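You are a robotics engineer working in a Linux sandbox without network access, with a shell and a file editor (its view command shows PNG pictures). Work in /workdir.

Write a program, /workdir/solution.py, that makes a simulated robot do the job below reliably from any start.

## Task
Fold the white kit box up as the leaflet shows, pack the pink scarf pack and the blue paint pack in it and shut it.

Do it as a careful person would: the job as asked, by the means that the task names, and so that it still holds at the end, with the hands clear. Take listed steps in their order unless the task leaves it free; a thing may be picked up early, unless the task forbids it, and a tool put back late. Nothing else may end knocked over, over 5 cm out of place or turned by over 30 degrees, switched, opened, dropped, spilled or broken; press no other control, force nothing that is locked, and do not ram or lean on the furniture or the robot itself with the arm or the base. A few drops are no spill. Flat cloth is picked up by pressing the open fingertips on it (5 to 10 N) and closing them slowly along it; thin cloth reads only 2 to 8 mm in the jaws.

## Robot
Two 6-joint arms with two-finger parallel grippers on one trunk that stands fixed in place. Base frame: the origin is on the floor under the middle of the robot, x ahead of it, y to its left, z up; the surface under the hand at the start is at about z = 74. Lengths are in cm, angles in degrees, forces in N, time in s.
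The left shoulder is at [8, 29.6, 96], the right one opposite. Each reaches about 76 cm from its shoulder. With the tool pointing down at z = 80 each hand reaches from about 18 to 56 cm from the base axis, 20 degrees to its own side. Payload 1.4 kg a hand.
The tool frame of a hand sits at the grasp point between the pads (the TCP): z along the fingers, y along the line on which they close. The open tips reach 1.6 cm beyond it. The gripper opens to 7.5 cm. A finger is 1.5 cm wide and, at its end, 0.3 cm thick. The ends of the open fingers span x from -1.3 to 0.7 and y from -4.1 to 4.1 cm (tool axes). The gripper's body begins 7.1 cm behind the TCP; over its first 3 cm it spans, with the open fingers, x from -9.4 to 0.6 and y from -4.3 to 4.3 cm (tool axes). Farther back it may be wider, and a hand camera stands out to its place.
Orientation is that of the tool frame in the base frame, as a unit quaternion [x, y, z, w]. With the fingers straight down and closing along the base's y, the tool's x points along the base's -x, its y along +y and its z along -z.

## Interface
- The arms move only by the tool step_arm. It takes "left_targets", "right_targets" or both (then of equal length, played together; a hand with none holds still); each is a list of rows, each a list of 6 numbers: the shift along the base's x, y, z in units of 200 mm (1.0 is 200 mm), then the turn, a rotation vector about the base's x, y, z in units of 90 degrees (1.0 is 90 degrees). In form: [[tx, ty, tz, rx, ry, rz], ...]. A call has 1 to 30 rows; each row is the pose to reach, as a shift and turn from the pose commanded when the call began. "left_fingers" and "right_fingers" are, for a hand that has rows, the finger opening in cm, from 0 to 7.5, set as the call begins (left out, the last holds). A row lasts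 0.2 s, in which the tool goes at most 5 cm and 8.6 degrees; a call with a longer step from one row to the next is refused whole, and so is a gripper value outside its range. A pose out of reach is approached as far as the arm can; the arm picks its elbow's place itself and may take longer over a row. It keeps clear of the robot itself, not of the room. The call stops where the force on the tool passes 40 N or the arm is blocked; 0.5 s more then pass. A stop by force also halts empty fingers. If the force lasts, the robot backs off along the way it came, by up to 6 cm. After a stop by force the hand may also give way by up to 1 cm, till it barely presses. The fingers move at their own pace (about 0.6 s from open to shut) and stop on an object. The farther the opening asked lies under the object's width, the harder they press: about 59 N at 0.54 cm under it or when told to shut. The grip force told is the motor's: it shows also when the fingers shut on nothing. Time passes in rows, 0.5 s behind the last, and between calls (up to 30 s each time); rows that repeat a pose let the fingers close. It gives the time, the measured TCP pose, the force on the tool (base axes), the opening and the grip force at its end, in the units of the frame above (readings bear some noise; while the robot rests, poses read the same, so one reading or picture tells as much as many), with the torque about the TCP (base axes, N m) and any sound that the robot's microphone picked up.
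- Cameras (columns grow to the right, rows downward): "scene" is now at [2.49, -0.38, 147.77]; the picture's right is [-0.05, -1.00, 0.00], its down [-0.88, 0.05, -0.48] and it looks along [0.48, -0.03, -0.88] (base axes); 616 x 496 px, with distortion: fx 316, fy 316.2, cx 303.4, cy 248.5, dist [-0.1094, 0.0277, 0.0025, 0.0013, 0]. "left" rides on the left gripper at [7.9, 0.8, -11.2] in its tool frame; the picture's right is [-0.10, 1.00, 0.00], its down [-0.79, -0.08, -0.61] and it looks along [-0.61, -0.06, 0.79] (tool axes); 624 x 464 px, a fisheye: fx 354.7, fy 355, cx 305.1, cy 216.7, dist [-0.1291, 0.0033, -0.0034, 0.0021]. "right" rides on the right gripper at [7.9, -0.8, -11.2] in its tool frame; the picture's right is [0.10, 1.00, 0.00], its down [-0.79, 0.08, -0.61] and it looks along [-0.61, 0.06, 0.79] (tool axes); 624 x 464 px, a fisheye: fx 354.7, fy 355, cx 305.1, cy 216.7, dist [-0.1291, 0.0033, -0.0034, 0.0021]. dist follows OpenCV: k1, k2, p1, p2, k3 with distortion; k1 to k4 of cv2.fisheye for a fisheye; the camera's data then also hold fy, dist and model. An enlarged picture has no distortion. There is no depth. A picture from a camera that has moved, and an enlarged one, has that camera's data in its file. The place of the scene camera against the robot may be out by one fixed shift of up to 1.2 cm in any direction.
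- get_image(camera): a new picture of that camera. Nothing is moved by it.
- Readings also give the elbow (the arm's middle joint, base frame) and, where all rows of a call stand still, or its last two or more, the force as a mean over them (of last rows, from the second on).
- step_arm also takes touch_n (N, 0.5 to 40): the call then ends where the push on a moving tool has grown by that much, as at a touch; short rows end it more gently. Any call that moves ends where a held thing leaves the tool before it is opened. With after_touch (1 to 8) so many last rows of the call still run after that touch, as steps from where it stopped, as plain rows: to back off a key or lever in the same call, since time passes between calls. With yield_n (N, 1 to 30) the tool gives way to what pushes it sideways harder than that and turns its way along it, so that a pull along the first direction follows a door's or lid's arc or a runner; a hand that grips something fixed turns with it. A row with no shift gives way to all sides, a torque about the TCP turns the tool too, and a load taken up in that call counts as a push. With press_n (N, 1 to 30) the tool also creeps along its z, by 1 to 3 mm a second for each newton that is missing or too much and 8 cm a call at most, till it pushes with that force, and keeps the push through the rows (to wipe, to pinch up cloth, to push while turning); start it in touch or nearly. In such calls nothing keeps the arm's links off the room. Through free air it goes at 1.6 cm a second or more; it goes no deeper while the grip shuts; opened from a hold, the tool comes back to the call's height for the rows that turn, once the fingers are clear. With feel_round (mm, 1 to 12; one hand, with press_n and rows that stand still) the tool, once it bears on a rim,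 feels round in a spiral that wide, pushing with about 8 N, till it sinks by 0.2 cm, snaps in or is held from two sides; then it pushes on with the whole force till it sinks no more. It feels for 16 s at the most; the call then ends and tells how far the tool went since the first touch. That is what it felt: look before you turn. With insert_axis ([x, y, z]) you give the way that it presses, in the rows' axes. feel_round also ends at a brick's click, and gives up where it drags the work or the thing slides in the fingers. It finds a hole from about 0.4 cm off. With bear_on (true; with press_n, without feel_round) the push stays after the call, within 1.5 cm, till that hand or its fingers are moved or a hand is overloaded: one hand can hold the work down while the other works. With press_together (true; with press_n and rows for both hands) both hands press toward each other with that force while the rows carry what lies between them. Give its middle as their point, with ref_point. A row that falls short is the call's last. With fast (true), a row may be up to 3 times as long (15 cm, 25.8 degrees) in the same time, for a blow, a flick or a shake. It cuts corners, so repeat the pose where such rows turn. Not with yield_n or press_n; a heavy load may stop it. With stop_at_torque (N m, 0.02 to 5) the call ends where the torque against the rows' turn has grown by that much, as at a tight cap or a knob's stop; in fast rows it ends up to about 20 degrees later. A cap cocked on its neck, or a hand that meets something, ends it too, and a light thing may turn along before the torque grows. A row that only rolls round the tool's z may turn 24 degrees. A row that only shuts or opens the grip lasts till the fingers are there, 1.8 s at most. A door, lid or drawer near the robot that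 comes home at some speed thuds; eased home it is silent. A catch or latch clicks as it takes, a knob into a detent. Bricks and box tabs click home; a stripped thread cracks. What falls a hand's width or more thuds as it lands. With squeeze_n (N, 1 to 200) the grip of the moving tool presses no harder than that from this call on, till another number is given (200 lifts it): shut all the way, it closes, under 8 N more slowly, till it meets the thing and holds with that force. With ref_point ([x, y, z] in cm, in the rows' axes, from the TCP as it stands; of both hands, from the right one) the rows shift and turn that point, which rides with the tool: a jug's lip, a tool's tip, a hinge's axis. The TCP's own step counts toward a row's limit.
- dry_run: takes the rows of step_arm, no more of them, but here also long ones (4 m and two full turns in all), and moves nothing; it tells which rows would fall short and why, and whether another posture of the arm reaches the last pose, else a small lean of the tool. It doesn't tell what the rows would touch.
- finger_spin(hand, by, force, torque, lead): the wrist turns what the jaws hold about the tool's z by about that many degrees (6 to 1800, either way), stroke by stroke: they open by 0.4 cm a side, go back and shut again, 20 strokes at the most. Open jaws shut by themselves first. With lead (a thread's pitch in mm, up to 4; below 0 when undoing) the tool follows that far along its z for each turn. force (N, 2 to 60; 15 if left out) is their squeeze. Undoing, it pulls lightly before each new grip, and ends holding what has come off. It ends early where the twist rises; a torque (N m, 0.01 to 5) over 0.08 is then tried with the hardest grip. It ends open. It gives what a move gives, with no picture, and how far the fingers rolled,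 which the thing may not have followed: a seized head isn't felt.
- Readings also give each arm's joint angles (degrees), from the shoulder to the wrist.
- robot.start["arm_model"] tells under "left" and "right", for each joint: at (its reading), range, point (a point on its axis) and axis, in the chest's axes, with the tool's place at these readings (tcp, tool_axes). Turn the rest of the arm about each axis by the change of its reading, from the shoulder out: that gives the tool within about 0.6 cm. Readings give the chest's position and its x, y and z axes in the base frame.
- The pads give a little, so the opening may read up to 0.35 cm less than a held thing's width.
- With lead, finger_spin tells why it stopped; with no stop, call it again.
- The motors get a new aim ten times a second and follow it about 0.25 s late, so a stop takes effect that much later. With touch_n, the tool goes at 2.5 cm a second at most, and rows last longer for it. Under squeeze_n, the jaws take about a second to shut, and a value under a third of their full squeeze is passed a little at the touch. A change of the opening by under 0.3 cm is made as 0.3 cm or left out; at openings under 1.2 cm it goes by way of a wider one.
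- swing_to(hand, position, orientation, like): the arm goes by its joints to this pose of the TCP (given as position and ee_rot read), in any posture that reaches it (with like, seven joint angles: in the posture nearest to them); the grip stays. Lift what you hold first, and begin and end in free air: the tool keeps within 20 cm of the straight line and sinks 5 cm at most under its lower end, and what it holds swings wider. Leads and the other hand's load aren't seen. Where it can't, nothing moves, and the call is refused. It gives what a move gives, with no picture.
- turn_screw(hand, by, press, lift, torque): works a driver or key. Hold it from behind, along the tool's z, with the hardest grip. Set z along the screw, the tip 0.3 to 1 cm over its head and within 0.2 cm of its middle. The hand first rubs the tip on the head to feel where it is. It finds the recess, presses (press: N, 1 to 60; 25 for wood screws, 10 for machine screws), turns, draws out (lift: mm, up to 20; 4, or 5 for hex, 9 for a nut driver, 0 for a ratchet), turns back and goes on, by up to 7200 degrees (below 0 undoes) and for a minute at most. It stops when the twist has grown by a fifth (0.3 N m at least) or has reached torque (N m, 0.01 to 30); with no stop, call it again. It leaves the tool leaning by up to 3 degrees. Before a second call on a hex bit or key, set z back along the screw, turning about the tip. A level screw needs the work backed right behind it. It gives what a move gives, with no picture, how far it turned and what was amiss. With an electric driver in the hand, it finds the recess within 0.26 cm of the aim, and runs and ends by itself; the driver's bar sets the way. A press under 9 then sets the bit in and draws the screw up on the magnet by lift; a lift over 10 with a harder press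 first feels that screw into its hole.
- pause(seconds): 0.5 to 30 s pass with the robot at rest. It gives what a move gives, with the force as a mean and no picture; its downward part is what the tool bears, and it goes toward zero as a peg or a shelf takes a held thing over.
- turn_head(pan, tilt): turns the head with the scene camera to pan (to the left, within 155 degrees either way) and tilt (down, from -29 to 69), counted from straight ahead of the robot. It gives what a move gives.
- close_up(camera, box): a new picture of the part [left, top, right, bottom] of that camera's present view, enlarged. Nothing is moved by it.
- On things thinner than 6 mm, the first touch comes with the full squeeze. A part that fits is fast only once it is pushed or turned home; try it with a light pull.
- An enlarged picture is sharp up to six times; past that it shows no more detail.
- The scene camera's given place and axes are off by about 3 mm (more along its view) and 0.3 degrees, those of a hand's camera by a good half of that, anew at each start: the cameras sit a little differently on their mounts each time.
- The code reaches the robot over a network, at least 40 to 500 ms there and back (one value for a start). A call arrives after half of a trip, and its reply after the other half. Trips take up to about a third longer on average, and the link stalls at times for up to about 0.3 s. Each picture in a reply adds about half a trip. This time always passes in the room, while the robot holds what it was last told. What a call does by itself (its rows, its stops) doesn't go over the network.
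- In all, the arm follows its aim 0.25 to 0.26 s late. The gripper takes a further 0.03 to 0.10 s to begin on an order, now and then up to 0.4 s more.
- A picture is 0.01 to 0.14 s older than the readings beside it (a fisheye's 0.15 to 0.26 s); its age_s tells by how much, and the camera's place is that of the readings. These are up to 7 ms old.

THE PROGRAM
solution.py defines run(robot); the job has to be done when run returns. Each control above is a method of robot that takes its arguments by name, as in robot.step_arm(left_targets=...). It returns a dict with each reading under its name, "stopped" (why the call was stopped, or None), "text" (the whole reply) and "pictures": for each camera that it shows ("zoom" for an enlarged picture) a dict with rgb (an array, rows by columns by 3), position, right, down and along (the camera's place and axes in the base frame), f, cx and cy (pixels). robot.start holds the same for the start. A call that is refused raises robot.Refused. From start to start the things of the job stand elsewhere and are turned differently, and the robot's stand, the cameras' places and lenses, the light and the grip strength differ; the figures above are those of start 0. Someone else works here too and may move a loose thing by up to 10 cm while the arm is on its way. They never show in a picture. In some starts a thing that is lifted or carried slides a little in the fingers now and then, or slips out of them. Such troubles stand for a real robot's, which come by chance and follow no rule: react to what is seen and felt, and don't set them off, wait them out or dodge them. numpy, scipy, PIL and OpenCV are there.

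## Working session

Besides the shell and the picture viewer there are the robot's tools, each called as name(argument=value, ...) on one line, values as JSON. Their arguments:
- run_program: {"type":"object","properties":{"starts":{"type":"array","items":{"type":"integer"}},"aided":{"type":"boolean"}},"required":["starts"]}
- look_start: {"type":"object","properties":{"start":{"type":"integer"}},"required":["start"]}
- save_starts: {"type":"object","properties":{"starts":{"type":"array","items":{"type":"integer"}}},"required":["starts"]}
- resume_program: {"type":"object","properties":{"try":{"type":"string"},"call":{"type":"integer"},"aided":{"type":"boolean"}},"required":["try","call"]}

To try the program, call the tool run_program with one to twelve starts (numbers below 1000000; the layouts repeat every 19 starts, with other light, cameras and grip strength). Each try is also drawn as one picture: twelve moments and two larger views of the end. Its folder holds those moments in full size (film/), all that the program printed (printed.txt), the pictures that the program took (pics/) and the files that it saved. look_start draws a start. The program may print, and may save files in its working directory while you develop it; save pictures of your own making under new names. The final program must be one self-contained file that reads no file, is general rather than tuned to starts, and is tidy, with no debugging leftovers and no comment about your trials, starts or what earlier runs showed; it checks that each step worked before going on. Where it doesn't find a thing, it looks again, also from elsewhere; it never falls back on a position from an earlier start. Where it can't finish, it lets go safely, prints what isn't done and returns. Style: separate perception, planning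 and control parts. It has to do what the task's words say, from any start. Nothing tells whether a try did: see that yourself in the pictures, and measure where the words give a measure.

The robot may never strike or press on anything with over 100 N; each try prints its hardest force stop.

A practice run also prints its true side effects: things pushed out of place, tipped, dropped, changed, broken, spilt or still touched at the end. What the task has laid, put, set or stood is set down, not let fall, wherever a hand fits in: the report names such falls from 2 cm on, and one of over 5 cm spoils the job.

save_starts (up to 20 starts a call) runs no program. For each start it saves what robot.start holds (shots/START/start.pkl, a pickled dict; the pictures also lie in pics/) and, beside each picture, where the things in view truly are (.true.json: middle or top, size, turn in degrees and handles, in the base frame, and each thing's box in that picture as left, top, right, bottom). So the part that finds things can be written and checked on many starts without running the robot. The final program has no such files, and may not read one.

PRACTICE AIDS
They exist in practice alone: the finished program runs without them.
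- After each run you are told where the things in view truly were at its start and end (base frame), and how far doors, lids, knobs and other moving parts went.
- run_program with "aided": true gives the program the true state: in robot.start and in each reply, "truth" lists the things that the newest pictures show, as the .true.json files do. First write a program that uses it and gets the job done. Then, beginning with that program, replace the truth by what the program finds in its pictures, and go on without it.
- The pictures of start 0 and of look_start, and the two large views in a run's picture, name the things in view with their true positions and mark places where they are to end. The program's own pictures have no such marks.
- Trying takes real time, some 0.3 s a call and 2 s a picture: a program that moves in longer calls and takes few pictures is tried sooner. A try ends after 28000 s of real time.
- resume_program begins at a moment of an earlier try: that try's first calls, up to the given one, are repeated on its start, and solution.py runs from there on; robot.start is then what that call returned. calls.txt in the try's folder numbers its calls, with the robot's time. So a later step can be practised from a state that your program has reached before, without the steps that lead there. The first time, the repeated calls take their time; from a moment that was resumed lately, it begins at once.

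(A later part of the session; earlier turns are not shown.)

```bash
cd /workdir; cat src/3_planning*
```

```text
# ===================================================================================== planning

NO_FORCE = np.zeros(3)
# A pose puts the tool's point `at` on `point`; `force` is what the hand is to exert there.
Pose = namedtuple('Pose', 'point axes force at', defaults=(NO_FORCE, TIP))
PARK = {hand: Pose(np.array([28, 38. * sign, 98]), down(0, 10), at=np.zeros(3)) for hand, sign in SIGN.items()}
GOOD, FAIR = 8, 3.5        # ease of a pose: degrees to a joint's end, or eighths of a cm to an obstacle


def in_world(frame, pose):
    return Pose(frame.world(pose.point), frame.axes @ pose.axes, frame.axes @ pose.force, pose.at)


def in_frame(frame, pose):
    return Pose(frame.local(pose.point), frame.axes.T @ pose.axes, frame.axes.T @ pose.force, pose.at)


def raised(pose, height):
    return pose._replace(point=pose.point + height * Z)


def drawn_back(pose, distance):
    return pose._replace(point=pose.point - distance * pose.axes[:, 2])


def pushing(pose, force):
    return pose._replace(force=force)


def centred(pose):
    """The same pose, with its force borne by both fingertips."""
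    return Pose(pose.point + pose.axes @ (TIP - pose.at), pose.axes, pose.force)


def stacked(poses):
    """TCP places and axes of a list of poses."""
    return np.array([pose.point - pose.axes @ pose.at for pose in poses]), np.array([pose.axes for pose in poses])


class Way:
    """One way of doing a step: a hand, its key poses in the box frame and the points that must lie on the table."""

    def __init__(self, hand, poses, cost=0., feet=(), opening=7.5, **settings):
        self.hand, self.poses, self.cost, self.opening = hand, poses, cost, opening
        self.feet = np.reshape(feet, (-1, 3))
        self.helpers, self.limit = [], 30.           # the limit caps the ease that the poses alone would give
        self.path = np.zeros((0, 3))                 # the places through which it takes the box
        vars(self).update(settings)

    def needed(self, box):
        """Points that the hand and the box pass through."""
        tips = box.world([pose.point for pose in self.poses])
        return np.concatenate([tips + step for step in 3 * heading(np.arange(0, 360, 90))]
                              + [box.at(*place).rim() for place in self.path])

    def resembles(self, other):
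        these, those = self.poses[-1], other.poses[-1]
        alike = norm(these.point - those.point) < 2 and abs(these.axes - those.axes).max() < .2
        return alike and self.hand == other.hand


class Scene:
    """What is known of the table, the things on it and the arms' errors."""

    def __init__(self):
        self.table = self.box = self.leaflet = self.carried = None
        self.packs, self.packed = {}, {}           # still loose; packed, and given in the box's frame
        self.locked = False                        # the front wall's tabs have clicked home
        self.errors = {hand: ArmError(hand) for hand in SIGN}
        self.failures = []                         # steps and ways that have failed with the box in its present place

    def without(self, names):
        """This scene with some of the loose packs taken away."""
        scene = copy.copy(self)
        scene.packs = {name: pack for name, pack in self.packs.items() if name not in names}
        return scene

    def loose_points(self, but=None):
        return np.concatenate([np.zeros((0, 3))] + [pack.rim() for name, pack in self.packs.items() if name != but])

    def joints(self, hand, tcp, axes):
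        """Roughly the joint readings at these true poses."""
        return inverse(hand, tcp - self.errors[hand].shift, axes) - self.errors[hand].offset

    def ease(self, hand, tcp, axes, forces=NO_FORCE):
        """How far poses are from the joints' ends, the trunk, the table, the leaflet and being too soft."""
        q = self.joints(hand, tcp, axes)
        ease = np.array(joint_margin(q))
        within = ease > 0
        chain = forward(hand, q[within])
        centres = cover(chain)
        gap = fixture_gap(chain, centres)
        if self.leaflet:
            centres = centres + (tcp[within] - chain.tcp)[:, None]
            gap = np.minimum(gap, (self.leaflet.gap(centres) - COVER_RADII).min(-1))
        ease[within] = np.minimum(ease[within], 8 * gap)
        if forces.any():
            command, lag = give(hand, q[within], forces[within])
            ease[within] = np.minimum.reduce([ease[within], GOOD + 4 + MOST_LAG - lag,
                                              8 * trunk_gap(cover(forward(hand, command)))])
        return ease

    def rate(self, ways, places):
        """The ease of each way (columns) with the box at each place (rows of x, y, yaw)."""
        origins, turned = np.c_[places[:, :2], np.full(len(places), TABLE)], rot(Z, places[:, 2])
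        ratings = np.tile([float(way.limit) for way in ways], (len(places), 1))
        for column, way in enumerate(ways):
            if len(way.feet):
                ratings[:, column] = np.minimum(way.limit,
                                                -8 * outside(self.table, placed(origins, turned, way.feet)).max(1))
        for hand, key in itertools.product(SIGN, range(max((len(way.poses) for way in ways), default=0))):
            columns = np.flatnonzero([way.hand == hand and key < len(way.poses) for way in ways])
            rows, picks = np.nonzero(ratings[:, columns] > 0)
            if len(rows):
                poses = [ways[column].poses[key] for column in columns]
                (tcp, axes), forces = stacked(poses), np.array([pose.force for pose in poses])
                ease = self.ease(hand, origins[rows] + dot(turned[rows], tcp[picks, None]), turned[rows] @ axes[picks],
                                 dot(turned[rows], forces[picks, None]))
                ratings[rows, columns[picks]] = np.minimum(ratings[rows, columns[picks]], ease)
        return ratings

    def way_balls(self, ways, box):
        """The arm's balls at each key pose of these ways of one hand."""
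        tcp, axes = stacked([pose for way in ways for pose in way.poses])
        q = self.errors[ways[0].hand].joints_for(box.world(tcp), box.axes @ axes)
        return balls(forward(ways[0].hand, q.reshape(len(ways), -1, 6)))

    def ranked(self, ways, box, least):
        """The ways that are easy enough with the box there, best first."""
        ease = self.rate(ways, np.array([[box.x, box.y, box.yaw]]))[0]
        for way, value in zip(ways, ease):
            way.ease = value
        return sorted((way for way in ways if way.ease >= least),
                      key=lambda way: way.cost - 2 * min(way.ease, 12) - .4 * min(way.ease, 25))

    def promising(self, step, ways, box):
        """Makes the ways dearer that have failed once with the box there, and drops those that have failed twice."""
        failed = [way for name, way in self.failures if name == str(step) and box is self.box]
        faults = [sum(map(way.resembles, failed)) for way in ways]
        for way, count in zip(ways, faults):
            way.cost += 6 * count
        return [way for way, count in zip(ways, faults) if count < 2]

    def choose(self, step, box, least):
        """The best way of doing a step with the box there, with the other hand's parts in it; None if there is none."""
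        loose, roles = self.loose_points(step.pack), {}

        def helper(way, batches, keys):
            taken = self.way_balls([way], box)[:, keys]
            for batch, wanted in batches:
                apart = np.flatnonzero(arm_gap(wanted, taken).min(1) > 1.5 + least / 8)
                if len(apart):
                    return batch[apart[0]]
            return None

        def batched(ways):
            ways = self.ranked(ways, box, least)[:900]
            return [(ways[k:k + 60], self.way_balls(ways[k:k + 60], box)) for k in range(0, len(ways), 60)]

        for way in self.ranked(self.promising(step, step.ways(self, box), box), box, least)[:20]:
            tcp, axes = stacked([in_world(box, pose) for pose in way.poses])
            if hand_gap(tcp + axes @ TIP, axes, way.opening, loose).min() < .6:
                continue
            other = OTHER[way.hand]
            if other not in roles:
                roles[other] = [(batched(ways), keys) for ways, keys in step.roles(self, box, other)]
            way.helpers = [helper(way, *role) for role in roles[other]]
            if all(way.helpers):
                return way
        return None

    def room(self, box, places):
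        """How far the box at these places keeps from the leaflet, the packs, the trunk and the table's border."""
        origins, turned = np.c_[places[:, :2], np.full(len(places), TABLE)], rot(Z, places[:, 2])
        rim = placed(origins, turned, box.local(box.rim()[::2]))
        middle = placed(origins, turned, np.array([[-6., 0, 0], [2, 0, 0]]))
        gaps = [-outside(self.table, middle).max(1) - 3, np.hypot(rim[..., 0], rim[..., 1]).min(1) - 13,
                np.maximum(rim[..., 0] - CHEST_FRONT, TABLE + 1.2 - rim[..., 2] + 2).min(1)]
        if self.leaflet:
            gaps.append(self.leaflet.gap(rim).min(1))
        for pack in self.packs.values():
            beside = abs(pack.local(rim)[..., :2]) - pack.size[:2] / 2
            gaps.append(np.minimum(beside.max(-1).min(1), norm((origins - pack.origin)[:, :2]) - 12))
        return np.min(gaps, 0)

    def open_places(self, box):
        """Places to which the box can be slid in a straight line."""
        here = np.array([box.x, box.y, box.yaw])
        grid = np.array(list(itertools.product(range(24, 58, 2), range(-24, 26, 2), range(-60, 61, 6))), float)
        grid[:, 2] += box.yaw
        allowed = min(self.room(box, here[None])[0] - .2, .7)
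        for share, least in ((1, 1.5), (.5, allowed), (.25, allowed), (.75, allowed), (.1, allowed)):
            parts = np.array_split(here + (grid - here) * share, len(grid) // 500 + 1)
            grid = grid[np.concatenate([self.room(box, part) for part in parts]) > least]
        return grid

    def better_place(self, agenda, slide, least):
        """A place for the box that allows the first of these (step, box) pairs and as many more as can be."""
        box = self.box
        places, here = self.open_places(box), np.array([box.x, box.y, box.yaw])
        grips = self.ranked(slide.ways(self, box), box, least)
        places = places[norm((places - here) * [1, 1, .3]) > 3]
        places = places[self.rate(grips, places).max(1, initial=0) >= least]
        merit, count = np.zeros(len(places)), np.zeros(len(places))
        alive = np.arange(len(places))
        for number, (step, state) in enumerate(agenda):
            nowhere = state.at(-999, 0, 0)
            ways = step.ways(self, nowhere)
            ease = step.rate(self, nowhere, ways, places[alive])
            value = np.where(ease >= least + 1, np.minimum(ease, 20) - [way.cost / 2 for way in ways], -99)
            value = value.max(1, initial=-99)
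            alive, value = alive[value > -99], value[value > -99]
            merit[alive] += value
            count[alive] = number + 1
            if not len(alive):
                break
        corners = placed(places * [1, 1, 0], rot(Z, places[:, 2]), np.c_[PANELS['base'].outline, np.zeros(4)])
        effort = .15 * norm((places - here) * [1, 1, .3]) + 1.5 * np.maximum(outside(self.table, corners).max(1), 0)
        order = np.argsort(effort - 100 * count - merit / np.maximum(count, 1))
        tried = []
        for place in places[order[count[order] > 0]]:
            if len(tried) < 50 and all(norm((place - other) * [1, 1, .3]) > 2.5 + len(tried) // 12 for other in tried):
                tried.append(place)
                way = slide.way_to(self, grips, place, least)
                if way and self.choose(agenda[0][0], box.at(*place), least):
                    return way
        return None

    def route(self, hand, start, goal, opening, other, load=None):
        """Joint angles along a clear path between two postures, and the least room on it."""
        count = int(np.clip(abs(goal - start).max() / 6, 3, 60))
        share = np.linspace(0, 1, count + 1)[1:, None]
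        tcp, axes = forward(hand, start + (goal - start) * share)[:2]
        bows = np.array(list(itertools.product((0, 5, 10, -5), SIGN[hand] * np.array([0, 8, 16]), (0, 3, 7, 13))))
        tcp = tcp + bows[:, None] * np.sin(np.pi * share) ** .7
        q = inverse(hand, tcp, np.broadcast_to(axes, tcp.shape + (3,)))
        chain = forward(hand, q)
        true_tcp, true_axes = forward(hand, q + self.errors[hand].offset)[:2]
        true_tcp = true_tcp + self.errors[hand].shift
        tips, centres = true_tcp + true_axes @ TIP, cover(chain)
        gaps = [joint_margin(q) / 4 + .5, fixture_gap(chain, centres) + .5, arm_gap(balls(chain), other) - 1,
                tips[..., 2] - TABLE - 1]
        if self.leaflet:
            gaps.append((self.leaflet.gap(centres + (true_tcp - chain.tcp)[..., None, :]) - COVER_RADII).min(-1) + .5)
        if self.box:
            things = np.r_[self.box.rim(1.), self.loose_points(load and load.name)]
            gaps.append(hand_gap(tips, true_axes, opening, things) + .5)
            if load and len(things):
                beside = norm((things - tips[..., None, :])[..., :2]) - load.size[0] / 2 - 3
                gaps.append(np.maximum(beside, tips[..., None, 2] - things[:, 2] - .2).min(-1) + 1)
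        room = np.nan_to_num(np.min(gaps, 0), nan=-9)
        wanted = np.minimum(3, 1.2 + 12 * np.minimum(share, 1 - share)[:, 0])
        best = (np.minimum(room - wanted, 0)[:, :-1].min(1) - .01 * abs(bows).sum(1)).argmax()
        return q[best], room[best, :-1].min()

    def viewpoints(self, hand, camera, count):
        """Varied poses from which a hand's camera (its place and axis in the tool frame) sees much of the blank."""
        random = np.random.default_rng(0)
        tips = random.uniform([22, -30, TABLE + 9], [62, 28, TABLE + 17], (3000, 3))
        bearings = atan(*(tips - shoulder(hand))[:, 1::-1].T)
        angles = random.uniform([-20, -50, -100], [45, 50, 100], (3000, 3))
        axes = down(bearings, angles[:, 0], angles[:, 1]) @ rot(Z, angles[:, 2])
        tcp = tips - axes @ TIP
        rays = unit(self.box.world(RIM[RIM_CUT][::3]) - (tcp + axes @ camera[0])[:, None])
        seen = (dot(rays, (axes @ camera[1])[:, None]) > cos(42)).mean(1)
        usable = (self.ease(hand, tcp, axes) > 14) & (seen > .3)
        if self.leaflet:
            usable &= self.leaflet.gap(placed(tcp, axes, HAND_COVER)).min(1) > 7
        tips, axes, q, seen = tips[usable], axes[usable], inverse(hand, tcp, axes)[usable], seen[usable]
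        if len(q) < count:
            return []
        features = q * [2, 2, 1.5, 1, 1, .5]
        chosen = [int(seen.argmax())]
        while len(chosen) < count:
            chosen.append(int((norm(features[:, None] - features[chosen]).min(1) * np.sqrt(seen)).argmax()))
        tour = chosen[:1]
        while len(tour) < count:
            tour.append(min(set(chosen) - set(tour), key=lambda k: abs(q[k] - q[tour[-1]]).max()))
        return [Pose(tips[k], axes[k]) for k in tour]
```

```bash
cd /workdir; sed -n 1,300p src/1_model.py
```

```text
"""Folds a mailer box up from its flat blank, packs two packs into it and shuts it.

The file has five parts: models, perception, planning, control and the steps of the job.
Lengths are in cm, angles in degrees and forces in N.  The box frame has its origin on the table
under the middle of the box's base; its axes are u (toward the front wall), v and z (up).
"""
import copy
import itertools
from collections import namedtuple
from contextlib import suppress

import cv2
import numpy as np
from scipy import ndimage
from scipy.optimize import least_squares, minimize
from scipy.spatial import cKDTree
from scipy.spatial.transform import Rotation


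class Trouble(Exception):
    """The job cannot be finished."""


class Retry(Exception):
    """A step has to be planned anew from a fresh look."""


# ======================================================================================= models

X, Y, Z = np.eye(3)
TABLE = 74.0
SIGN = {'left': 1, 'right': -1}
OTHER = {'left': 'right', 'right': 'left'}


def dot(a, b):
    return (a * b).sum(-1)


def norm(v):
    return np.linalg.norm(v, axis=-1)


def unit(v):
    return v / (norm(v)[..., None] + 1e-12)


def sin(angle):
    return np.sin(np.radians(angle))


def cos(angle):
    return np.cos(np.radians(angle))


def atan(y, x):
    return np.degrees(np.arctan2(y, x))


def wrap(angle):
    return (angle + 180) % 360 - 180


def heading(angle):
    """Level unit vector(s) at this angle from the first axis."""
    return np.stack([cos(angle), sin(angle), np.zeros(np.shape(angle))], -1)


def rising(angle):
    """Unit vector in the box's u-z plane, at this angle above u."""
    return np.array([cos(angle), 0, sin(angle)])


def rot(axis, angle):
    """Matrix (or stack of matrices) of a turn about a unit axis."""
    x, y, z = axis
    skew = np.array([[0, -z, y], [z, 0, -x], [-y, x, 0.]])
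    angle = np.asarray(angle)[..., None, None]
    return np.eye(3) + sin(angle) * skew + (1 - cos(angle)) * (skew @ skew)


def turn(vector):
    return Rotation.from_rotvec(np.radians(vector)).as_matrix()


def turn_vector(matrix):
    return np.degrees(Rotation.from_matrix(matrix).as_rotvec())


def down(yaw=0., pitch=0., roll=0.):
    """Tool pointing down, its body toward the heading yaw; pitch tips the fingers that way."""
    return rot(Z, yaw) @ rot(X, roll) @ rot(Y, -pitch) @ np.diag([-1., 1, -1])


def half_planes(outline):
    """Outward normals and offsets of the convex hull of points in the plane."""
    hull = cv2.convexHull(np.float32(outline))[:, 0].astype(float)
    along = unit(np.roll(hull, -1, 0) - hull)
    normals = np.c_[along[:, 1], -along[:, 0]]
    return normals, dot(normals, hull)


def outside(planes, points):
    """How far points lie outside a convex outline; below zero inside it."""
    normals, offsets = planes
    return (points[..., :2] @ normals.T - offsets).max(-1)


# ---------------------------------------------------------------------------------------- arms

TIP = np.array([0, 0, 1.6])
WRIST = np.array([-4.4, 0, -16.63])
UPPER_ARM, FOREARM, FOREARM_BEND, WRIST_LINK = 26.4, 25.23, 103.77, 7.4
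JOINT_MIN = np.array([-148, -88, 2, -88, 2, -118.])
JOINT_MAX = np.array([173, 118, 175, 88, 178, 118.])
JOINT_STIFFNESS = np.array([80, 80, 80, 10, 10, 10.])        # N m per radian
MOST_LAG = 10.8                                              # cm that the TCP may be behind its command
LINK_MASS = np.array([1.5, 1.0, 0.45, 0.9])
CHEST_FRONT, CHEST_Z, CHEST_HALF = 15.3, 82.55, 2.8

Chain = namedtuple('Chain', 'tcp axes joints joint_axes')


def shoulder(hand):
    return np.array([6, 30. * SIGN[hand], 96])


def inverse(hand, tcp, axes):
    """Joint angles for tool poses; NaN where a pose is out of reach."""
    sign, wrist = SIGN[hand], tcp + axes @ WRIST - shoulder(hand)
    azimuth = atan(wrist[..., 1], wrist[..., 0])
    out, across = heading(azimuth), heading(azimuth + 90)
    x, z = axes[..., 0], axes[..., 2]
    sideways = dot(z, across)
    link = unit(z - sideways[..., None] * across)
    link_angle = (atan(link[..., 2], dot(link, out)) + 270) % 360 - 270
    far = dot(wrist, out) - 2 - WRIST_LINK * dot(link, out)
    high = wrist[..., 2] - WRIST_LINK * link[..., 2]
    span = np.hypot(far, high)
    opening = (span ** 2 + UPPER_ARM ** 2 - FOREARM ** 2) / (2 * span * UPPER_ARM)
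    beyond = (span > UPPER_ARM + FOREARM + .7) | (span < 5)
    upper = atan(high, far) + np.degrees(np.arccos(np.where(beyond, np.nan, np.clip(opening, -1, 1))))
    q2 = 90 - upper
    q3 = FOREARM_BEND - q2 - atan(high - UPPER_ARM * sin(upper), far - UPPER_ARM * cos(upper))
    normal = np.cross(across, link)
    return np.stack([-sign * azimuth, q2, q3, 90 - q2 - q3 - link_angle,
                     90 + sign * np.degrees(np.arcsin(np.clip(sideways, -1, 1))),
                     -sign * atan(dot(x, np.cross(z, normal)), dot(x, normal))], -1)


def forward(hand, q):
    """Tool pose, joint places and joint axes for joint angles."""
    sign = SIGN[hand]
    out, across = heading(-sign * q[..., 0]), heading(90 - sign * q[..., 0])
    q2, q3, q4, q5, q6 = (q[..., k, None] for k in range(1, 6))

    def toward(elevation):
        return out * cos(elevation) + Z * sin(elevation)

    root = shoulder(hand) + 2 * out
    elbow = root + UPPER_ARM * toward(90 - q2)
    bend = elbow + FOREARM * toward(FOREARM_BEND - q2 - q3)
    link = toward(90 - q2 - q3 - q4)
    wrist, normal = bend + WRIST_LINK * link, np.cross(link, across)
    z = link * cos(q5 - 90) + across * sign * sin(q5 - 90)
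    x = -normal * cos(q6) + np.cross(z, normal) * sign * sin(q6)
    axes = np.stack([x, np.cross(z, x), z], -1)
    return Chain(wrist - axes @ WRIST, axes,
                 np.stack([root - 2 * out, root, elbow, bend, wrist, wrist], -2),
                 np.stack([-sign * Z + 0 * out, across, across, across, sign * normal, -sign * z], -2))


def joint_margin(q):
    """Degrees to the nearest joint's end, or eighths of a cm to the end of the arm's reach."""
    stretch = (UPPER_ARM + FOREARM) * (1 - cos((q[..., 2] + 90 - FOREARM_BEND) / 2))
    return np.nan_to_num(np.minimum(np.minimum(q - JOINT_MIN, JOINT_MAX - q).min(-1), 8 * stretch), nan=-50)


def give(hand, q, force, at=TIP):
    """The joint angles to command so that the tool's point `at` exerts a force, and the lag that this calls for."""
    chain = forward(hand, q)
    levers = np.cross(chain.joint_axes, ((chain.tcp + chain.axes @ at)[..., None, :] - chain.joints) / 100)
    angles = np.degrees(dot(levers, force[..., None, :]) / JOINT_STIFFNESS)
    lag = norm(forward(hand, q + angles).tcp - chain.tcp)
    return q + angles * (MOST_LAG / np.maximum(lag, MOST_LAG))[..., None], lag


def gravity_torque(hand, q):
    chain = forward(hand, q)
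    joints = chain.joints
    centres = np.concatenate([(joints[..., 1:4, :] + joints[..., 2:5, :]) / 2,
                              joints[..., 4:5, :] + 6 * chain.axes[..., None, :, 2]], -2)
    moments = np.cross((centres[..., None, :, :] - joints[..., None, :]) / 100, -9.81 * LINK_MASS[:, None] * Z)
    borne = np.arange(4) >= np.minimum(np.arange(6) - 1, 3)[:, None]
    return dot((moments * borne[..., None]).sum(-2), chain.joint_axes)


def both_sides(balls):
    return np.array([(x, sign * y, z, r) for x, y, z, r in balls for sign in ((1, -1) if y else (1,))])


# Balls (x, y, z, radius) that cover the open hand, for keeping off the trunk and the leaflet.
HAND_COVER = both_sides([(-1.33, 2.95, -2.48, 3.49), (-8.07, 4.64, -6.13, 2.85), (-.33, 4.69, -5.47, 2.64),
                         (.15, 3.85, 1.25, 1.43), (-4.5, 3.6, -10, 3.57), (8.69, 0, -12.13, 2.5),
                         (5.69, 0, -11.8, 2.1)])
COVER_RADII = np.r_[HAND_COVER[:, 3], 4.14, 4.14, 5.56, 3.6, 3.6, 3.6, 4.5]
HAND_CORNERS = both_sides([(-9.4, 4.3, -7.1, 0), (.6, 4.3, -7.1, 0), (10, 2, -10.5, 0)])[:, :3]
# Closer fitting balls of the forearm, the wrist link and the hand, for keeping the arms apart.
FOREARM_BALLS = both_sides([(2.3, 0, 1.1, 3.3), (-.5, 0, -2.2, 4.6), (-1, 0, -8.2, 4.8), (-.7, 0, -16.2, 3.2),
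                            (0, 0, -23.4, 5.2), (.3, 0, 1.7, 3.4)])
WRIST_BALLS = both_sides([(-.6, 0, -1.3, 3.9), (.1, 0, .9, 3.2), (-7.1, 0, .9, 2.9), (-6.9, 0, -1.9, 2.9)])
HAND_BALLS = both_sides([(8.6, 0, -12, 1.8), (4.5, 0, -12, 1.5), (-4.3, 0, -12.6, 2.8), (-9.2, 3.2, -7, 1.3),
                         (-4.6, 3.3, -8.3, 1.4), (0, 3.7, -7.3, 1.2), (-.3, 0, 0, 1), (-2, 0, -3.5, 1.8)])
BALL_RADII = np.r_[FOREARM_BALLS[:, 3], WRIST_BALLS[:, 3], HAND_BALLS[:, 3]]


def placed(origin, axes, points):
    return origin[..., None, :] + points[..., :3] @ np.swapaxes(axes, -1, -2)


def cover(chain):
    elbow, bend, wrist = (chain.joints[..., k, :] for k in (2, 3, 4))
    links = [wrist, (bend + wrist) / 2] + [bend + (elbow - bend) * k / 4 for k in range(5)]
    return np.concatenate([placed(chain.tcp, chain.axes, HAND_COVER), np.stack(links, -2)], -2)


def balls(chain):
    parts, across = [placed(chain.tcp, chain.axes, HAND_BALLS)], chain.joint_axes[..., 1, :]
    for k, link in ((4, WRIST_BALLS), (3, FOREARM_BALLS)):
        along = unit(chain.joints[..., k, :] - chain.joints[..., k - 1, :])
        parts.insert(0, placed(chain.joints[..., k, :], np.stack([np.cross(across, along), across, along], -1), link))
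    return np.concatenate(parts, -2)


def arm_gap(these, those):
    """Room between two arms, given by their balls."""
    gaps = norm(these[..., :, None, :] - those[..., None, :, :]) - BALL_RADII[:, None] - BALL_RADII
    return gaps.min((-1, -2))


def trunk_gap(centres):
    """Room between an arm's cover and the trunk."""
    x, y, z = np.moveaxis(centres, -1, 0)
    chest = np.hypot(np.maximum(x - CHEST_FRONT, 0), np.maximum(abs(z - CHEST_Z) - CHEST_HALF, 0))
    shoulders = np.sqrt((x - 6.6) ** 2 + (abs(y) - 30) ** 2 + (z - 96) ** 2) - 5
    return (np.minimum(chest, shoulders) - COVER_RADII).min(-1)


def fixture_gap(chain, centres):
    """Room between an arm (with its cover) and the trunk, and under the arm and the hand's body."""
    lowest = np.minimum((centres[..., 2] - COVER_RADII)[..., len(HAND_COVER):].min(-1),
                        placed(chain.tcp, chain.axes, HAND_CORNERS)[..., 2].min(-1))
    return np.minimum(trunk_gap(centres), lowest - TABLE)


def hand_gap(tip, axes, opening, points):
    """Room between a hand (wedge-shaped fingers, body and camera) and the nearest of the points."""
    if not len(points):
        return np.full(tip.shape[:-1], 99.)
    local = (points - tip[..., None, :]) @ axes
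    x, y, back = local[..., 0], abs(local[..., 1]) - np.asarray(opening)[..., None] / 2, -local[..., 2]
    finger = np.maximum.reduce([x - .7, -.68 * (x + .5 + 1.05 * back), -y, y - np.clip(.3 + .28 * back, .3, 2.3),
                                -back, back - 8.7])
    body = np.maximum.reduce([abs(x + 4.6) - 6, abs(local[..., 1]) - 5, 8.7 - back, back - 22])
    camera = norm(local - [8.3, 0, -13.6]) - 2.6
    return np.minimum.reduce([finger, body, camera]).min(-1)


class ArmError:
    """How the true pose of a tool differs from its readings: joint offsets, sag and a shift."""
    SAG = np.array([0, .05, .15, .35, 1.2, 0])                 # degrees per N m
    SPREAD = np.r_[[2] * 6, .01, .05, .07, .2, .4, .01, 1.2, 1.2, .4, .3, .3, [.15] * 3, [.2] * 3]

    def __init__(self, hand, values=np.zeros(len(SPREAD))):
        self.hand = hand
        self.offset, self.sag, self.shift, tilt, self.camera_shift, camera_turn = np.split(values, [6, 12, 15, 17, 20])
        self.tilt, self.camera_turn = turn(np.r_[tilt, 0]), turn(camera_turn)

    def bend(self, q):
        return self.offset + (self.SAG + self.sag) * gravity_torque(self.hand, q)

    def true_pose(self, q):
        tcp, axes = forward(self.hand, q + self.bend(q))[:2]
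        return self.tilt @ (tcp - TABLE * Z) + TABLE * Z + self.shift, self.tilt @ axes

    def joints_for(self, tcp, axes):
        q = inverse(self.hand, (tcp - self.shift - TABLE * Z) @ self.tilt + TABLE * Z, self.tilt.T @ axes)
        return q - self.bend(q)


# -------------------------------------------------------------------------------------- things

CARD = 0.25
CREASE = 28                # N cm that it takes to bend a long crease
HALF_DEPTH, HALF_WIDTH, WALL, WALL_TOP, LID = 8.15, 8.65, 5.11, 0.67, 15.3

Panel = namedtuple('Panel', 'parent hinge away outline')


def mirrored(half):
```

```bash
cd /workdir; cat src/4_control.py
```

```text
# ====================================================================================== control

class Arms:
    """Moves the hands along true poses, allowing for the arms' errors and their softness."""

    def __init__(self, robot, scene):
        self.robot, self.scene, self.reading = robot, scene, robot.start
        self.command = {hand: self.read(hand) for hand in SIGN}
        self.parked, self.adrift = dict.fromkeys(SIGN, False), set()
        self.heard = ''

    def call(self, control, **arguments):
        reply = getattr(self.robot, control)(**arguments)
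        if 'left_position' in reply:
            self.reading = reply
        self.heard += ' '.join(line for line in reply['text'].splitlines() if line.startswith('heard'))
        return reply

    def clicks(self):
        return self.heard.count('click')

    def read(self, hand):
        return (np.array(self.reading[f'{hand}_position'], float),
                Rotation.from_quat(self.reading[f'{hand}_ee_rot']).as_matrix())

    def joints(self, hand):
        return inverse(hand, *self.read(hand))

    def opening(self, hand):
        return self.reading[f'{hand}_gripper_width']

    def pose(self, hand):
        """Where the middle of the fingertips truly is."""
        tcp, axes = self.scene.errors[hand].true_pose(self.joints(hand))
        return Pose(tcp + axes @ TIP, axes)

    def aim(self, hand, pose):
        """The pose to command so that the hand takes this true pose and exerts its force."""
        q = self.scene.errors[hand].joints_for(pose.point - pose.axes @ pose.at, pose.axes)
        if joint_margin(q) < -3:
            raise Retry('a pose is out of reach')
        return forward(hand, np.clip(give(hand, q, pose.force, pose.at)[0], JOINT_MIN + .5, JOINT_MAX - .5))[:2]

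    def rows(self, paths, step, swing):
        """Cuts the hands' paths into rows of at most so many cm and degrees."""
        paths = {hand: [self.command[hand]] + path for hand, path in paths.items()}
        rows = {hand: [] for hand in paths}
        for k in range(1, len(next(iter(paths.values())))):
            moves = {hand: (path[k][0] - path[k - 1][0], turn_vector(path[k][1] @ path[k - 1][1].T))
                     for hand, path in paths.items()}
            count = int(max(max(norm(shift) / step, norm(spin) / swing) for shift, spin in moves.values()) + .9999)
            shares = np.linspace(0, 1, max(count, 1) + 1)[1:]
            for (hand, (shift, spin)), share in itertools.product(moves.items(), shares):
                rows[hand].append((paths[hand][k - 1][0] + share * shift, turn(share * spin) @ paths[hand][k - 1][1]))
        return rows

    def play(self, paths, openings=None, step=4., swing=8., wait=0, **options):
        """Plays commanded poses for one or both hands; `wait` rows more let the fingers close."""
        rows = {hand: path + path[-1:] * wait for hand, path in self.rows(paths, step, swing).items()}
        fingers = {f'{hand}_fingers': float(np.clip(opening, 0, 7.5))
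                   for hand, opening in (openings or {}).items() if opening is not None}
        self.parked.update(dict.fromkeys(paths, False))
        for first in range(0, len(next(iter(rows.values()))), 20):
            targets = {f'{hand}_targets': [
                np.r_[(tcp - self.command[hand][0]) / 20, turn_vector(axes @ self.command[hand][1].T) / 90].tolist()
                for tcp, axes in path[first:first + 20]] for hand, path in rows.items()}
            reply = self.call('step_arm', **targets, **fingers, **options)
            short = [hand for hand in SIGN if reply['stopped'] or f'{hand} hand out of reach' in reply['text']]
            self.command.update({hand: path[first:first + 20][-1] for hand, path in rows.items()})
            self.command.update({hand: self.read(hand) for hand in short})
            if short:
                self.adrift.update(short)
                for hand in short:
                    with suppress(self.robot.Refused):
                        self.settle(hand)
                return reply['stopped'] or 'out of reach'
        return None

    def move(self, paths, openings=None, frame=None, **options):
        """Moves hands along lists of true poses, given in a frame or else in the base frame."""
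        paths = {hand: [self.aim(hand, in_world(frame, pose) if frame else pose) for pose in path]
                 for hand, path in paths.items()}
        holding = {hand: [self.command[hand]] for hand in SIGN if hand not in paths and not self.parked[hand]}
        stop = self.play(paths, openings, **options)
        for again in (False, True):
            turned = stop and 'left the' in stop and not self.scene.carried    # a panel has turned in the fingers
            if turned or stop and 'force' in stop and not again:               # or a fingertip has snagged briefly
                if holding:
                    self.play(holding, step=2)
                lead = next(iter(paths))
                tcp, axes = self.command[lead]
                nearest = int(np.argmin([norm(p - tcp) + norm(turn_vector(a @ axes.T)) / 10 for p, a in paths[lead]]))
                stop = self.play({hand: path[nearest:] for hand, path in paths.items()}, openings, **options)
        if stop and (stop != 'out of reach' or any(
                norm(self.command[hand][0] - path[-1][0]) > 1.5 for hand, path in paths.items())):
            raise Retry(stop)

    def grip(self, hand, opening, squeeze=200, wait=2):
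        self.play({hand: [self.command[hand]]}, {hand: opening}, wait=wait, squeeze_n=squeeze)

    def relax(self, hand):
        """Stops pressing."""
        self.play({hand: [self.read(hand)]}, step=1)

    def travel(self, hand, pose, opening=None, least_room=-.3):
        """Takes a hand through free air to a true pose."""
        goal = inverse(hand, *self.aim(hand, pose))
        start = np.clip(inverse(hand, *self.command[hand]), JOINT_MIN, JOINT_MAX)
        other = balls(forward(OTHER[hand], self.joints(OTHER[hand])))
        width = self.opening(hand) if opening is None else opening
        path, room = self.scene.route(hand, start, goal, width, other, self.scene.carried)
        if room < least_room:
            raise Retry('no clear path')
        stop = self.play({hand: list(zip(*forward(hand, path)[:2]))}, {hand: opening}, step=4.8, swing=8.4)
        if stop and (stop != 'out of reach' or norm(self.command[hand][0] - forward(hand, goal).tcp) > 1.5):
            raise Retry(stop)

    def park(self, hand):
        """Parks a hand; after a stop, when the command is known only roughly, it is given anew as a whole pose."""
        if not self.parked[hand]:
            self.travel(hand, PARK[hand], least_room=-2.5)
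            self.parked[hand] = True
        if hand in self.adrift:
            self.settle(hand)

    def settle(self, hand):
        """Gives a hand's command anew as a whole pose, since after a stop it is known only roughly."""
        tcp, axes = self.command[hand]
        self.call('swing_to', hand=hand, position=tcp.tolist(),
                  orientation=Rotation.from_matrix(axes).as_quat().tolist(),
                  like=self.reading[f'{hand}_joint angles'])
        self.adrift.remove(hand)

    def withdraw(self, hand):
        """Lets go, stands the hand as upright as can be about its fingertips, lifts it and parks it."""
        if not self.parked[hand]:
            self.relax(hand)
            if .08 < self.opening(hand) < 6:
                self.grip(hand, self.opening(hand) + 2.5)
            point, axes = self.pose(hand)[:2]
            upright = unit(np.cross(axes[:, 2], -Z)) * np.degrees(np.arccos(np.clip(-axes[2, 2], -1, 1)))
            for rise, share in itertools.product((8, 5, 3), (1, .7, .4, 0)):
                poses = [Pose(point + up * Z, turn(share * upright) @ axes) for up in (1.5, rise)]
                if point[2] + rise < TABLE + 14 and self.scene.ease(hand, *stacked(poses)).min() > 0:
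                    with suppress(Retry):
                        self.play({hand: [self.aim(hand, pose) for pose in poses]}, step=1.5, swing=6)
                        break
        self.park(hand)


class Eyes:
    """Takes pictures and keeps the scene up to date."""
    HEAD_POSES = ((-8, 62), (-30, 58), (15, 58))

    def __init__(self, arms):
        self.arms, self.scene = arms, arms.scene
        self.correction, self.white, self.wide = np.zeros(6), {}, None

    def view(self, picture, camera='scene'):
        if camera != 'scene':
            view = View(picture, white=self.white.get(camera))
        else:
            shadows = np.concatenate([arm_shadow(hand, self.arms.joints(hand)) for hand in SIGN])
            view = View(picture, shadows, self.white.get(camera))
            view.shift(self.correction, view.position)
        self.white.setdefault(camera, view.white)
        return view

    def whole(self):
        self.wide = self.view(self.arms.call('get_image', camera='scene')['pictures']['scene'])
        return self.wide

    def zoom(self, points, margin=3.):
        """An enlarged scene picture that holds these points."""
        points = points[points[:, 0] > min(CHEST_FRONT + 2, points[:, 0].max() - 5)]
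        pixels = self.wide.project(np.r_[points + margin * heading(45) * 1.4, points - margin * heading(45) * 1.4])
        size = np.array(self.wide.table.shape[::-1])
        half = size / 2 * np.clip((np.ptp(pixels, axis=0) / size).max(), 1 / 6, 1)
        middle = np.clip((pixels.min(0) + pixels.max(0)) / 2, half, size - half)
        window = [int(k) for k in np.r_[middle - half, middle + half]]
        return self.view(self.arms.call('close_up', camera='scene', box=window)['pictures']['zoom'])

    def from_hand(self, hand):
        """A picture from a hand's camera, placed where that camera truly is."""
        view = self.view(self.arms.call('get_image', camera=hand)['pictures'][hand], hand)
        (tcp, axes), error, true = self.arms.read(hand), self.scene.errors[hand], self.arms.pose(hand)
        true_tcp, true_axes = true.point + true.axes @ (error.camera_shift - TIP), true.axes @ error.camera_turn
        view.shift(np.r_[true_tcp - tcp, turn_vector(true_axes @ axes.T)], tcp)
        return view, true_tcp, true_axes

    def search_box(self, box, yaws, reach, panels=None):
        """Seeks a box folded like this one within reach of it, judging by these panels."""
        top = TopView(self.whole())
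        table = self.scene.table or top.borders([])
        if table is None:
            return None
        places, best = search_box(top, table, box, yaws, reach), None
        for _ in range(2):
            fits = [fit_box(top.view, place, (), (2, 1.5, 1, .6), panels) for place in places]
            best = max(fits, key=lambda fit: np.prod(match(top.view, fit, panels)))
            places = [best] + [box.at(best.x + x, best.y + y, best.yaw + yaw)
                               for x, y, yaw in itertools.product((-2, 2), (-1.5, 1.5), (-5, 5))]
        return best if certainty(top.view, best, panels) > .25 else None

    def survey(self):
        """Finds the blank, the table, the leaflet and the packs, and the scene camera's own error."""
        scene = self.scene
        for pan, tilt in self.HEAD_POSES:
            self.arms.call('turn_head', pan=pan, tilt=tilt)
            scene.box = self.search_box(Box(45, 0, 0), range(-180, 180, 4), np.inf)
            if scene.box:
                break
        else:
            raise Trouble('the blank was not found')
        view = self.zoom(scene.box.rim())
        for reaches in ((1, .6), (.4, .3), (.2, .2)):
            scene.box = fit_box(view, scene.box, reaches=reaches)
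            motion, scene.box = fit_scene_camera(view, scene.box, self.correction, reaches[-1])
            self.correction = self.correction + motion
        self.look_round()

    def look_round(self):
        """Finds the table's borders, the leaflet and the packs that are not packed yet."""
        scene, top = self.scene, TopView(self.whole())
        if scene.table is None:
            scene.table = top.borders(scene.box.outlines())
        scene.leaflet = find_leaflet(top, scene.table, scene.box, scene.leaflet)
        for name in set(PACK_SIZES) - set(scene.packed):
            pack, fit = find_pack(top.view, name, scene.table)
            if fit > (.6 if name in scene.packs else .2):
                scene.packs[name] = pack

    def calibrate(self, hand):
        """Learns an arm's errors from its camera's pictures of the blank."""
        arms, scene, sightings = self.arms, self.scene, []
        picture, (tcp, axes) = arms.call('get_image', camera=hand)['pictures'][hand], arms.read(hand)
        camera = (np.array(picture['position']) - tcp) @ axes, np.array(picture['along']) @ axes
        for pose in scene.viewpoints(hand, camera, 14):
            try:
                arms.travel(hand, pose, 7.5)
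            except Retry:
                continue
            view, tcp, axes = self.from_hand(hand)
            sighting = sight_hand(view, scene.box, arms.joints(hand), tcp, axes, 3 if len(sightings) > 2 else 7.5)
            if sighting:
                sightings.append(sighting)
            if sighting and len(sightings) in (1, 3, 7):
                scene.errors[hand], _ = fit_arm(hand, sightings)
        arms.park(hand)
        if len(sightings) < 7:
            return False
        scene.errors[hand], misfits = fit_arm(hand, sightings)
        return np.median(misfits) < 5

    def relocate(self, box, steady):
        """Finds the box's place by these panels, where it was or else round about."""
        def closely(box):
            view = self.zoom(box.rim())
            found = fit_box(view, box, reaches=(1.5, 1, .6, .3), panels=steady)
            return certainty(view, found, steady), view, found

        sightings = [closely(box)]
        for (pan, tilt), reach in zip(self.HEAD_POSES[1:] + self.HEAD_POSES[:1], (18, 24, 30)):
            if sightings[0][0] < .8:
                other = self.search_box(box, np.arange(box.yaw - 60, box.yaw + 61, 4), reach, steady)
                sightings += [closely(other)] if other else []
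            sureness, view, found = max(sightings, key=lambda sighting: sighting[0])
            if sureness > .35:
                return view, found
            self.arms.call('turn_head', pan=pan, tilt=tilt)
        raise Trouble('the box was lost from sight')

    def look(self, box, doubts=()):
        """Measures the box, expected to be like this one; doubts are lists of angles among which to search."""
        scene = self.scene
        moved = {k for candidates in doubts for name in candidates[0] for k in carried_by(name)}
        view, box = self.relocate(box, [k for k in range(len(NAMES)) if k not in moved])
        for candidates in doubts:
            box = scan_creases(view, box, candidates)
        free = [name for name in NAMES[1:] if not (scene.locked and name in LOCKED)]
        box = fit_box(view, box, free, (.4, .3, .2))
        for name in free:
            share, count = match(view, box, [NAMES.index(name)])
            if share < .3 and count > 10 and name not in ('wall top', 'inner wall'):
                box = fit_box(view, scan_creases(view, box, angles_of(name), margin=6), [name], (.3, .2))
        scene.box = box

    def check_box(self, hand):
        """Makes sure that the box is still where it was seen."""
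        box = self.scene.box
        view = self.zoom(box.rim())
        if match(view, box)[1] < 60:
            view = self.from_hand(hand)[0]
        found, seen = fit_box(view, box, reaches=(.5, .3)), Edges(view, box).points
        share, count = match(view, found)
        if count > 25 and len(seen) and (share < .25 or norm(found.world(box.local(seen)) - seen).mean() > .5):
            raise Retry('the box has been moved')

    def check_pack(self, hand, pack):
        """Makes sure that a pack under a hand is still where it was seen."""
        if not shows_pack(self.from_hand(hand)[0], pack):
            raise Retry(f'the {pack.name} has been moved')

    def seek_pack(self, name):
        """A pack, sought on the table and in the box, if need be with the head turned."""
        box, table = self.scene.box, self.scene.table
        for pan, tilt in self.HEAD_POSES[1:] + self.HEAD_POSES[:1]:
            sightings = [find_pack(self.whole(), name, table)]
            if sightings[0][1] < .6:
                sightings.append(find_pack(self.zoom(box.outlines()[0]), name, table, CARD))
            rough = max(sightings, key=lambda sighting: sighting[1])[0]
            if rough:
                inside = abs(box.local(rough.origin)[:2]).max() < HALF_DEPTH
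                pack, fit = find_pack(self.zoom(rough.corners()), name, table, CARD * inside)
                if fit > .3:
                    return pack
            self.arms.call('turn_head', pan=pan, tilt=tilt)
        raise Trouble(f'the {name} was not found')

    def look_at_packs(self):
        """Finds the packs, and tells those that lie well in the box from those that are loose."""
        scene, found = self.scene, {name: self.seek_pack(name) for name in PACK_SIZES}
        stowed = [Pack(name, *scene.box.local(pack.origin)[:2], pack.yaw - scene.box.yaw, pack.floor)
                  for name, pack in found.items()]
        stowed = [pack for pack in stowed if well_packed(pack, slack=.6)]
        scene.packed = {pack.name: pack for pack in stowed if len(stowed) == len(found) or in_one_half(pack)}
        scene.packs = {name: pack for name, pack in found.items() if name not in scene.packed}


class Hand:
    """One hand at work in a frame."""

    def __init__(self, eyes, name, frame):
        self.eyes, self.arms, self.name, self.frame = eyes, eyes.arms, name, frame

    def opening(self):
        return self.arms.opening(self.name)

    def tip(self):
        return self.frame.local(self.arms.pose(self.name).point)

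    def travel(self, pose, opening=None):
        self.arms.travel(self.name, in_world(self.frame, pose), opening)

    def approach(self, pose, opening):
        """Comes to a pose over the box and, unless the other hand holds it, looks whether the box is still there."""
        self.travel(pose, opening)
        if self.arms.parked[OTHER[self.name]]:
            self.eyes.check_box(self.name)

    def go(self, poses, opening=None, **options):
        self.arms.move({self.name: [poses] if isinstance(poses, Pose) else poses}, {self.name: opening},
                       self.frame, **options)

    def grip(self, opening, squeeze=200, wait=2):
        self.arms.grip(self.name, opening, squeeze, wait)

    def expect_grip(self, least, most):
        if self.opening() > most:
            self.dwell(1)
        if not least <= self.opening() <= most:
            raise Retry(f'the {self.name} fingers read {self.opening():.2f} cm')

    def dwell(self, seconds=8):
        """Holds a crease bent, so that it takes more of the bend."""
        self.arms.call('pause', seconds=seconds)

    def park(self):
        self.arms.park(self.name)
```

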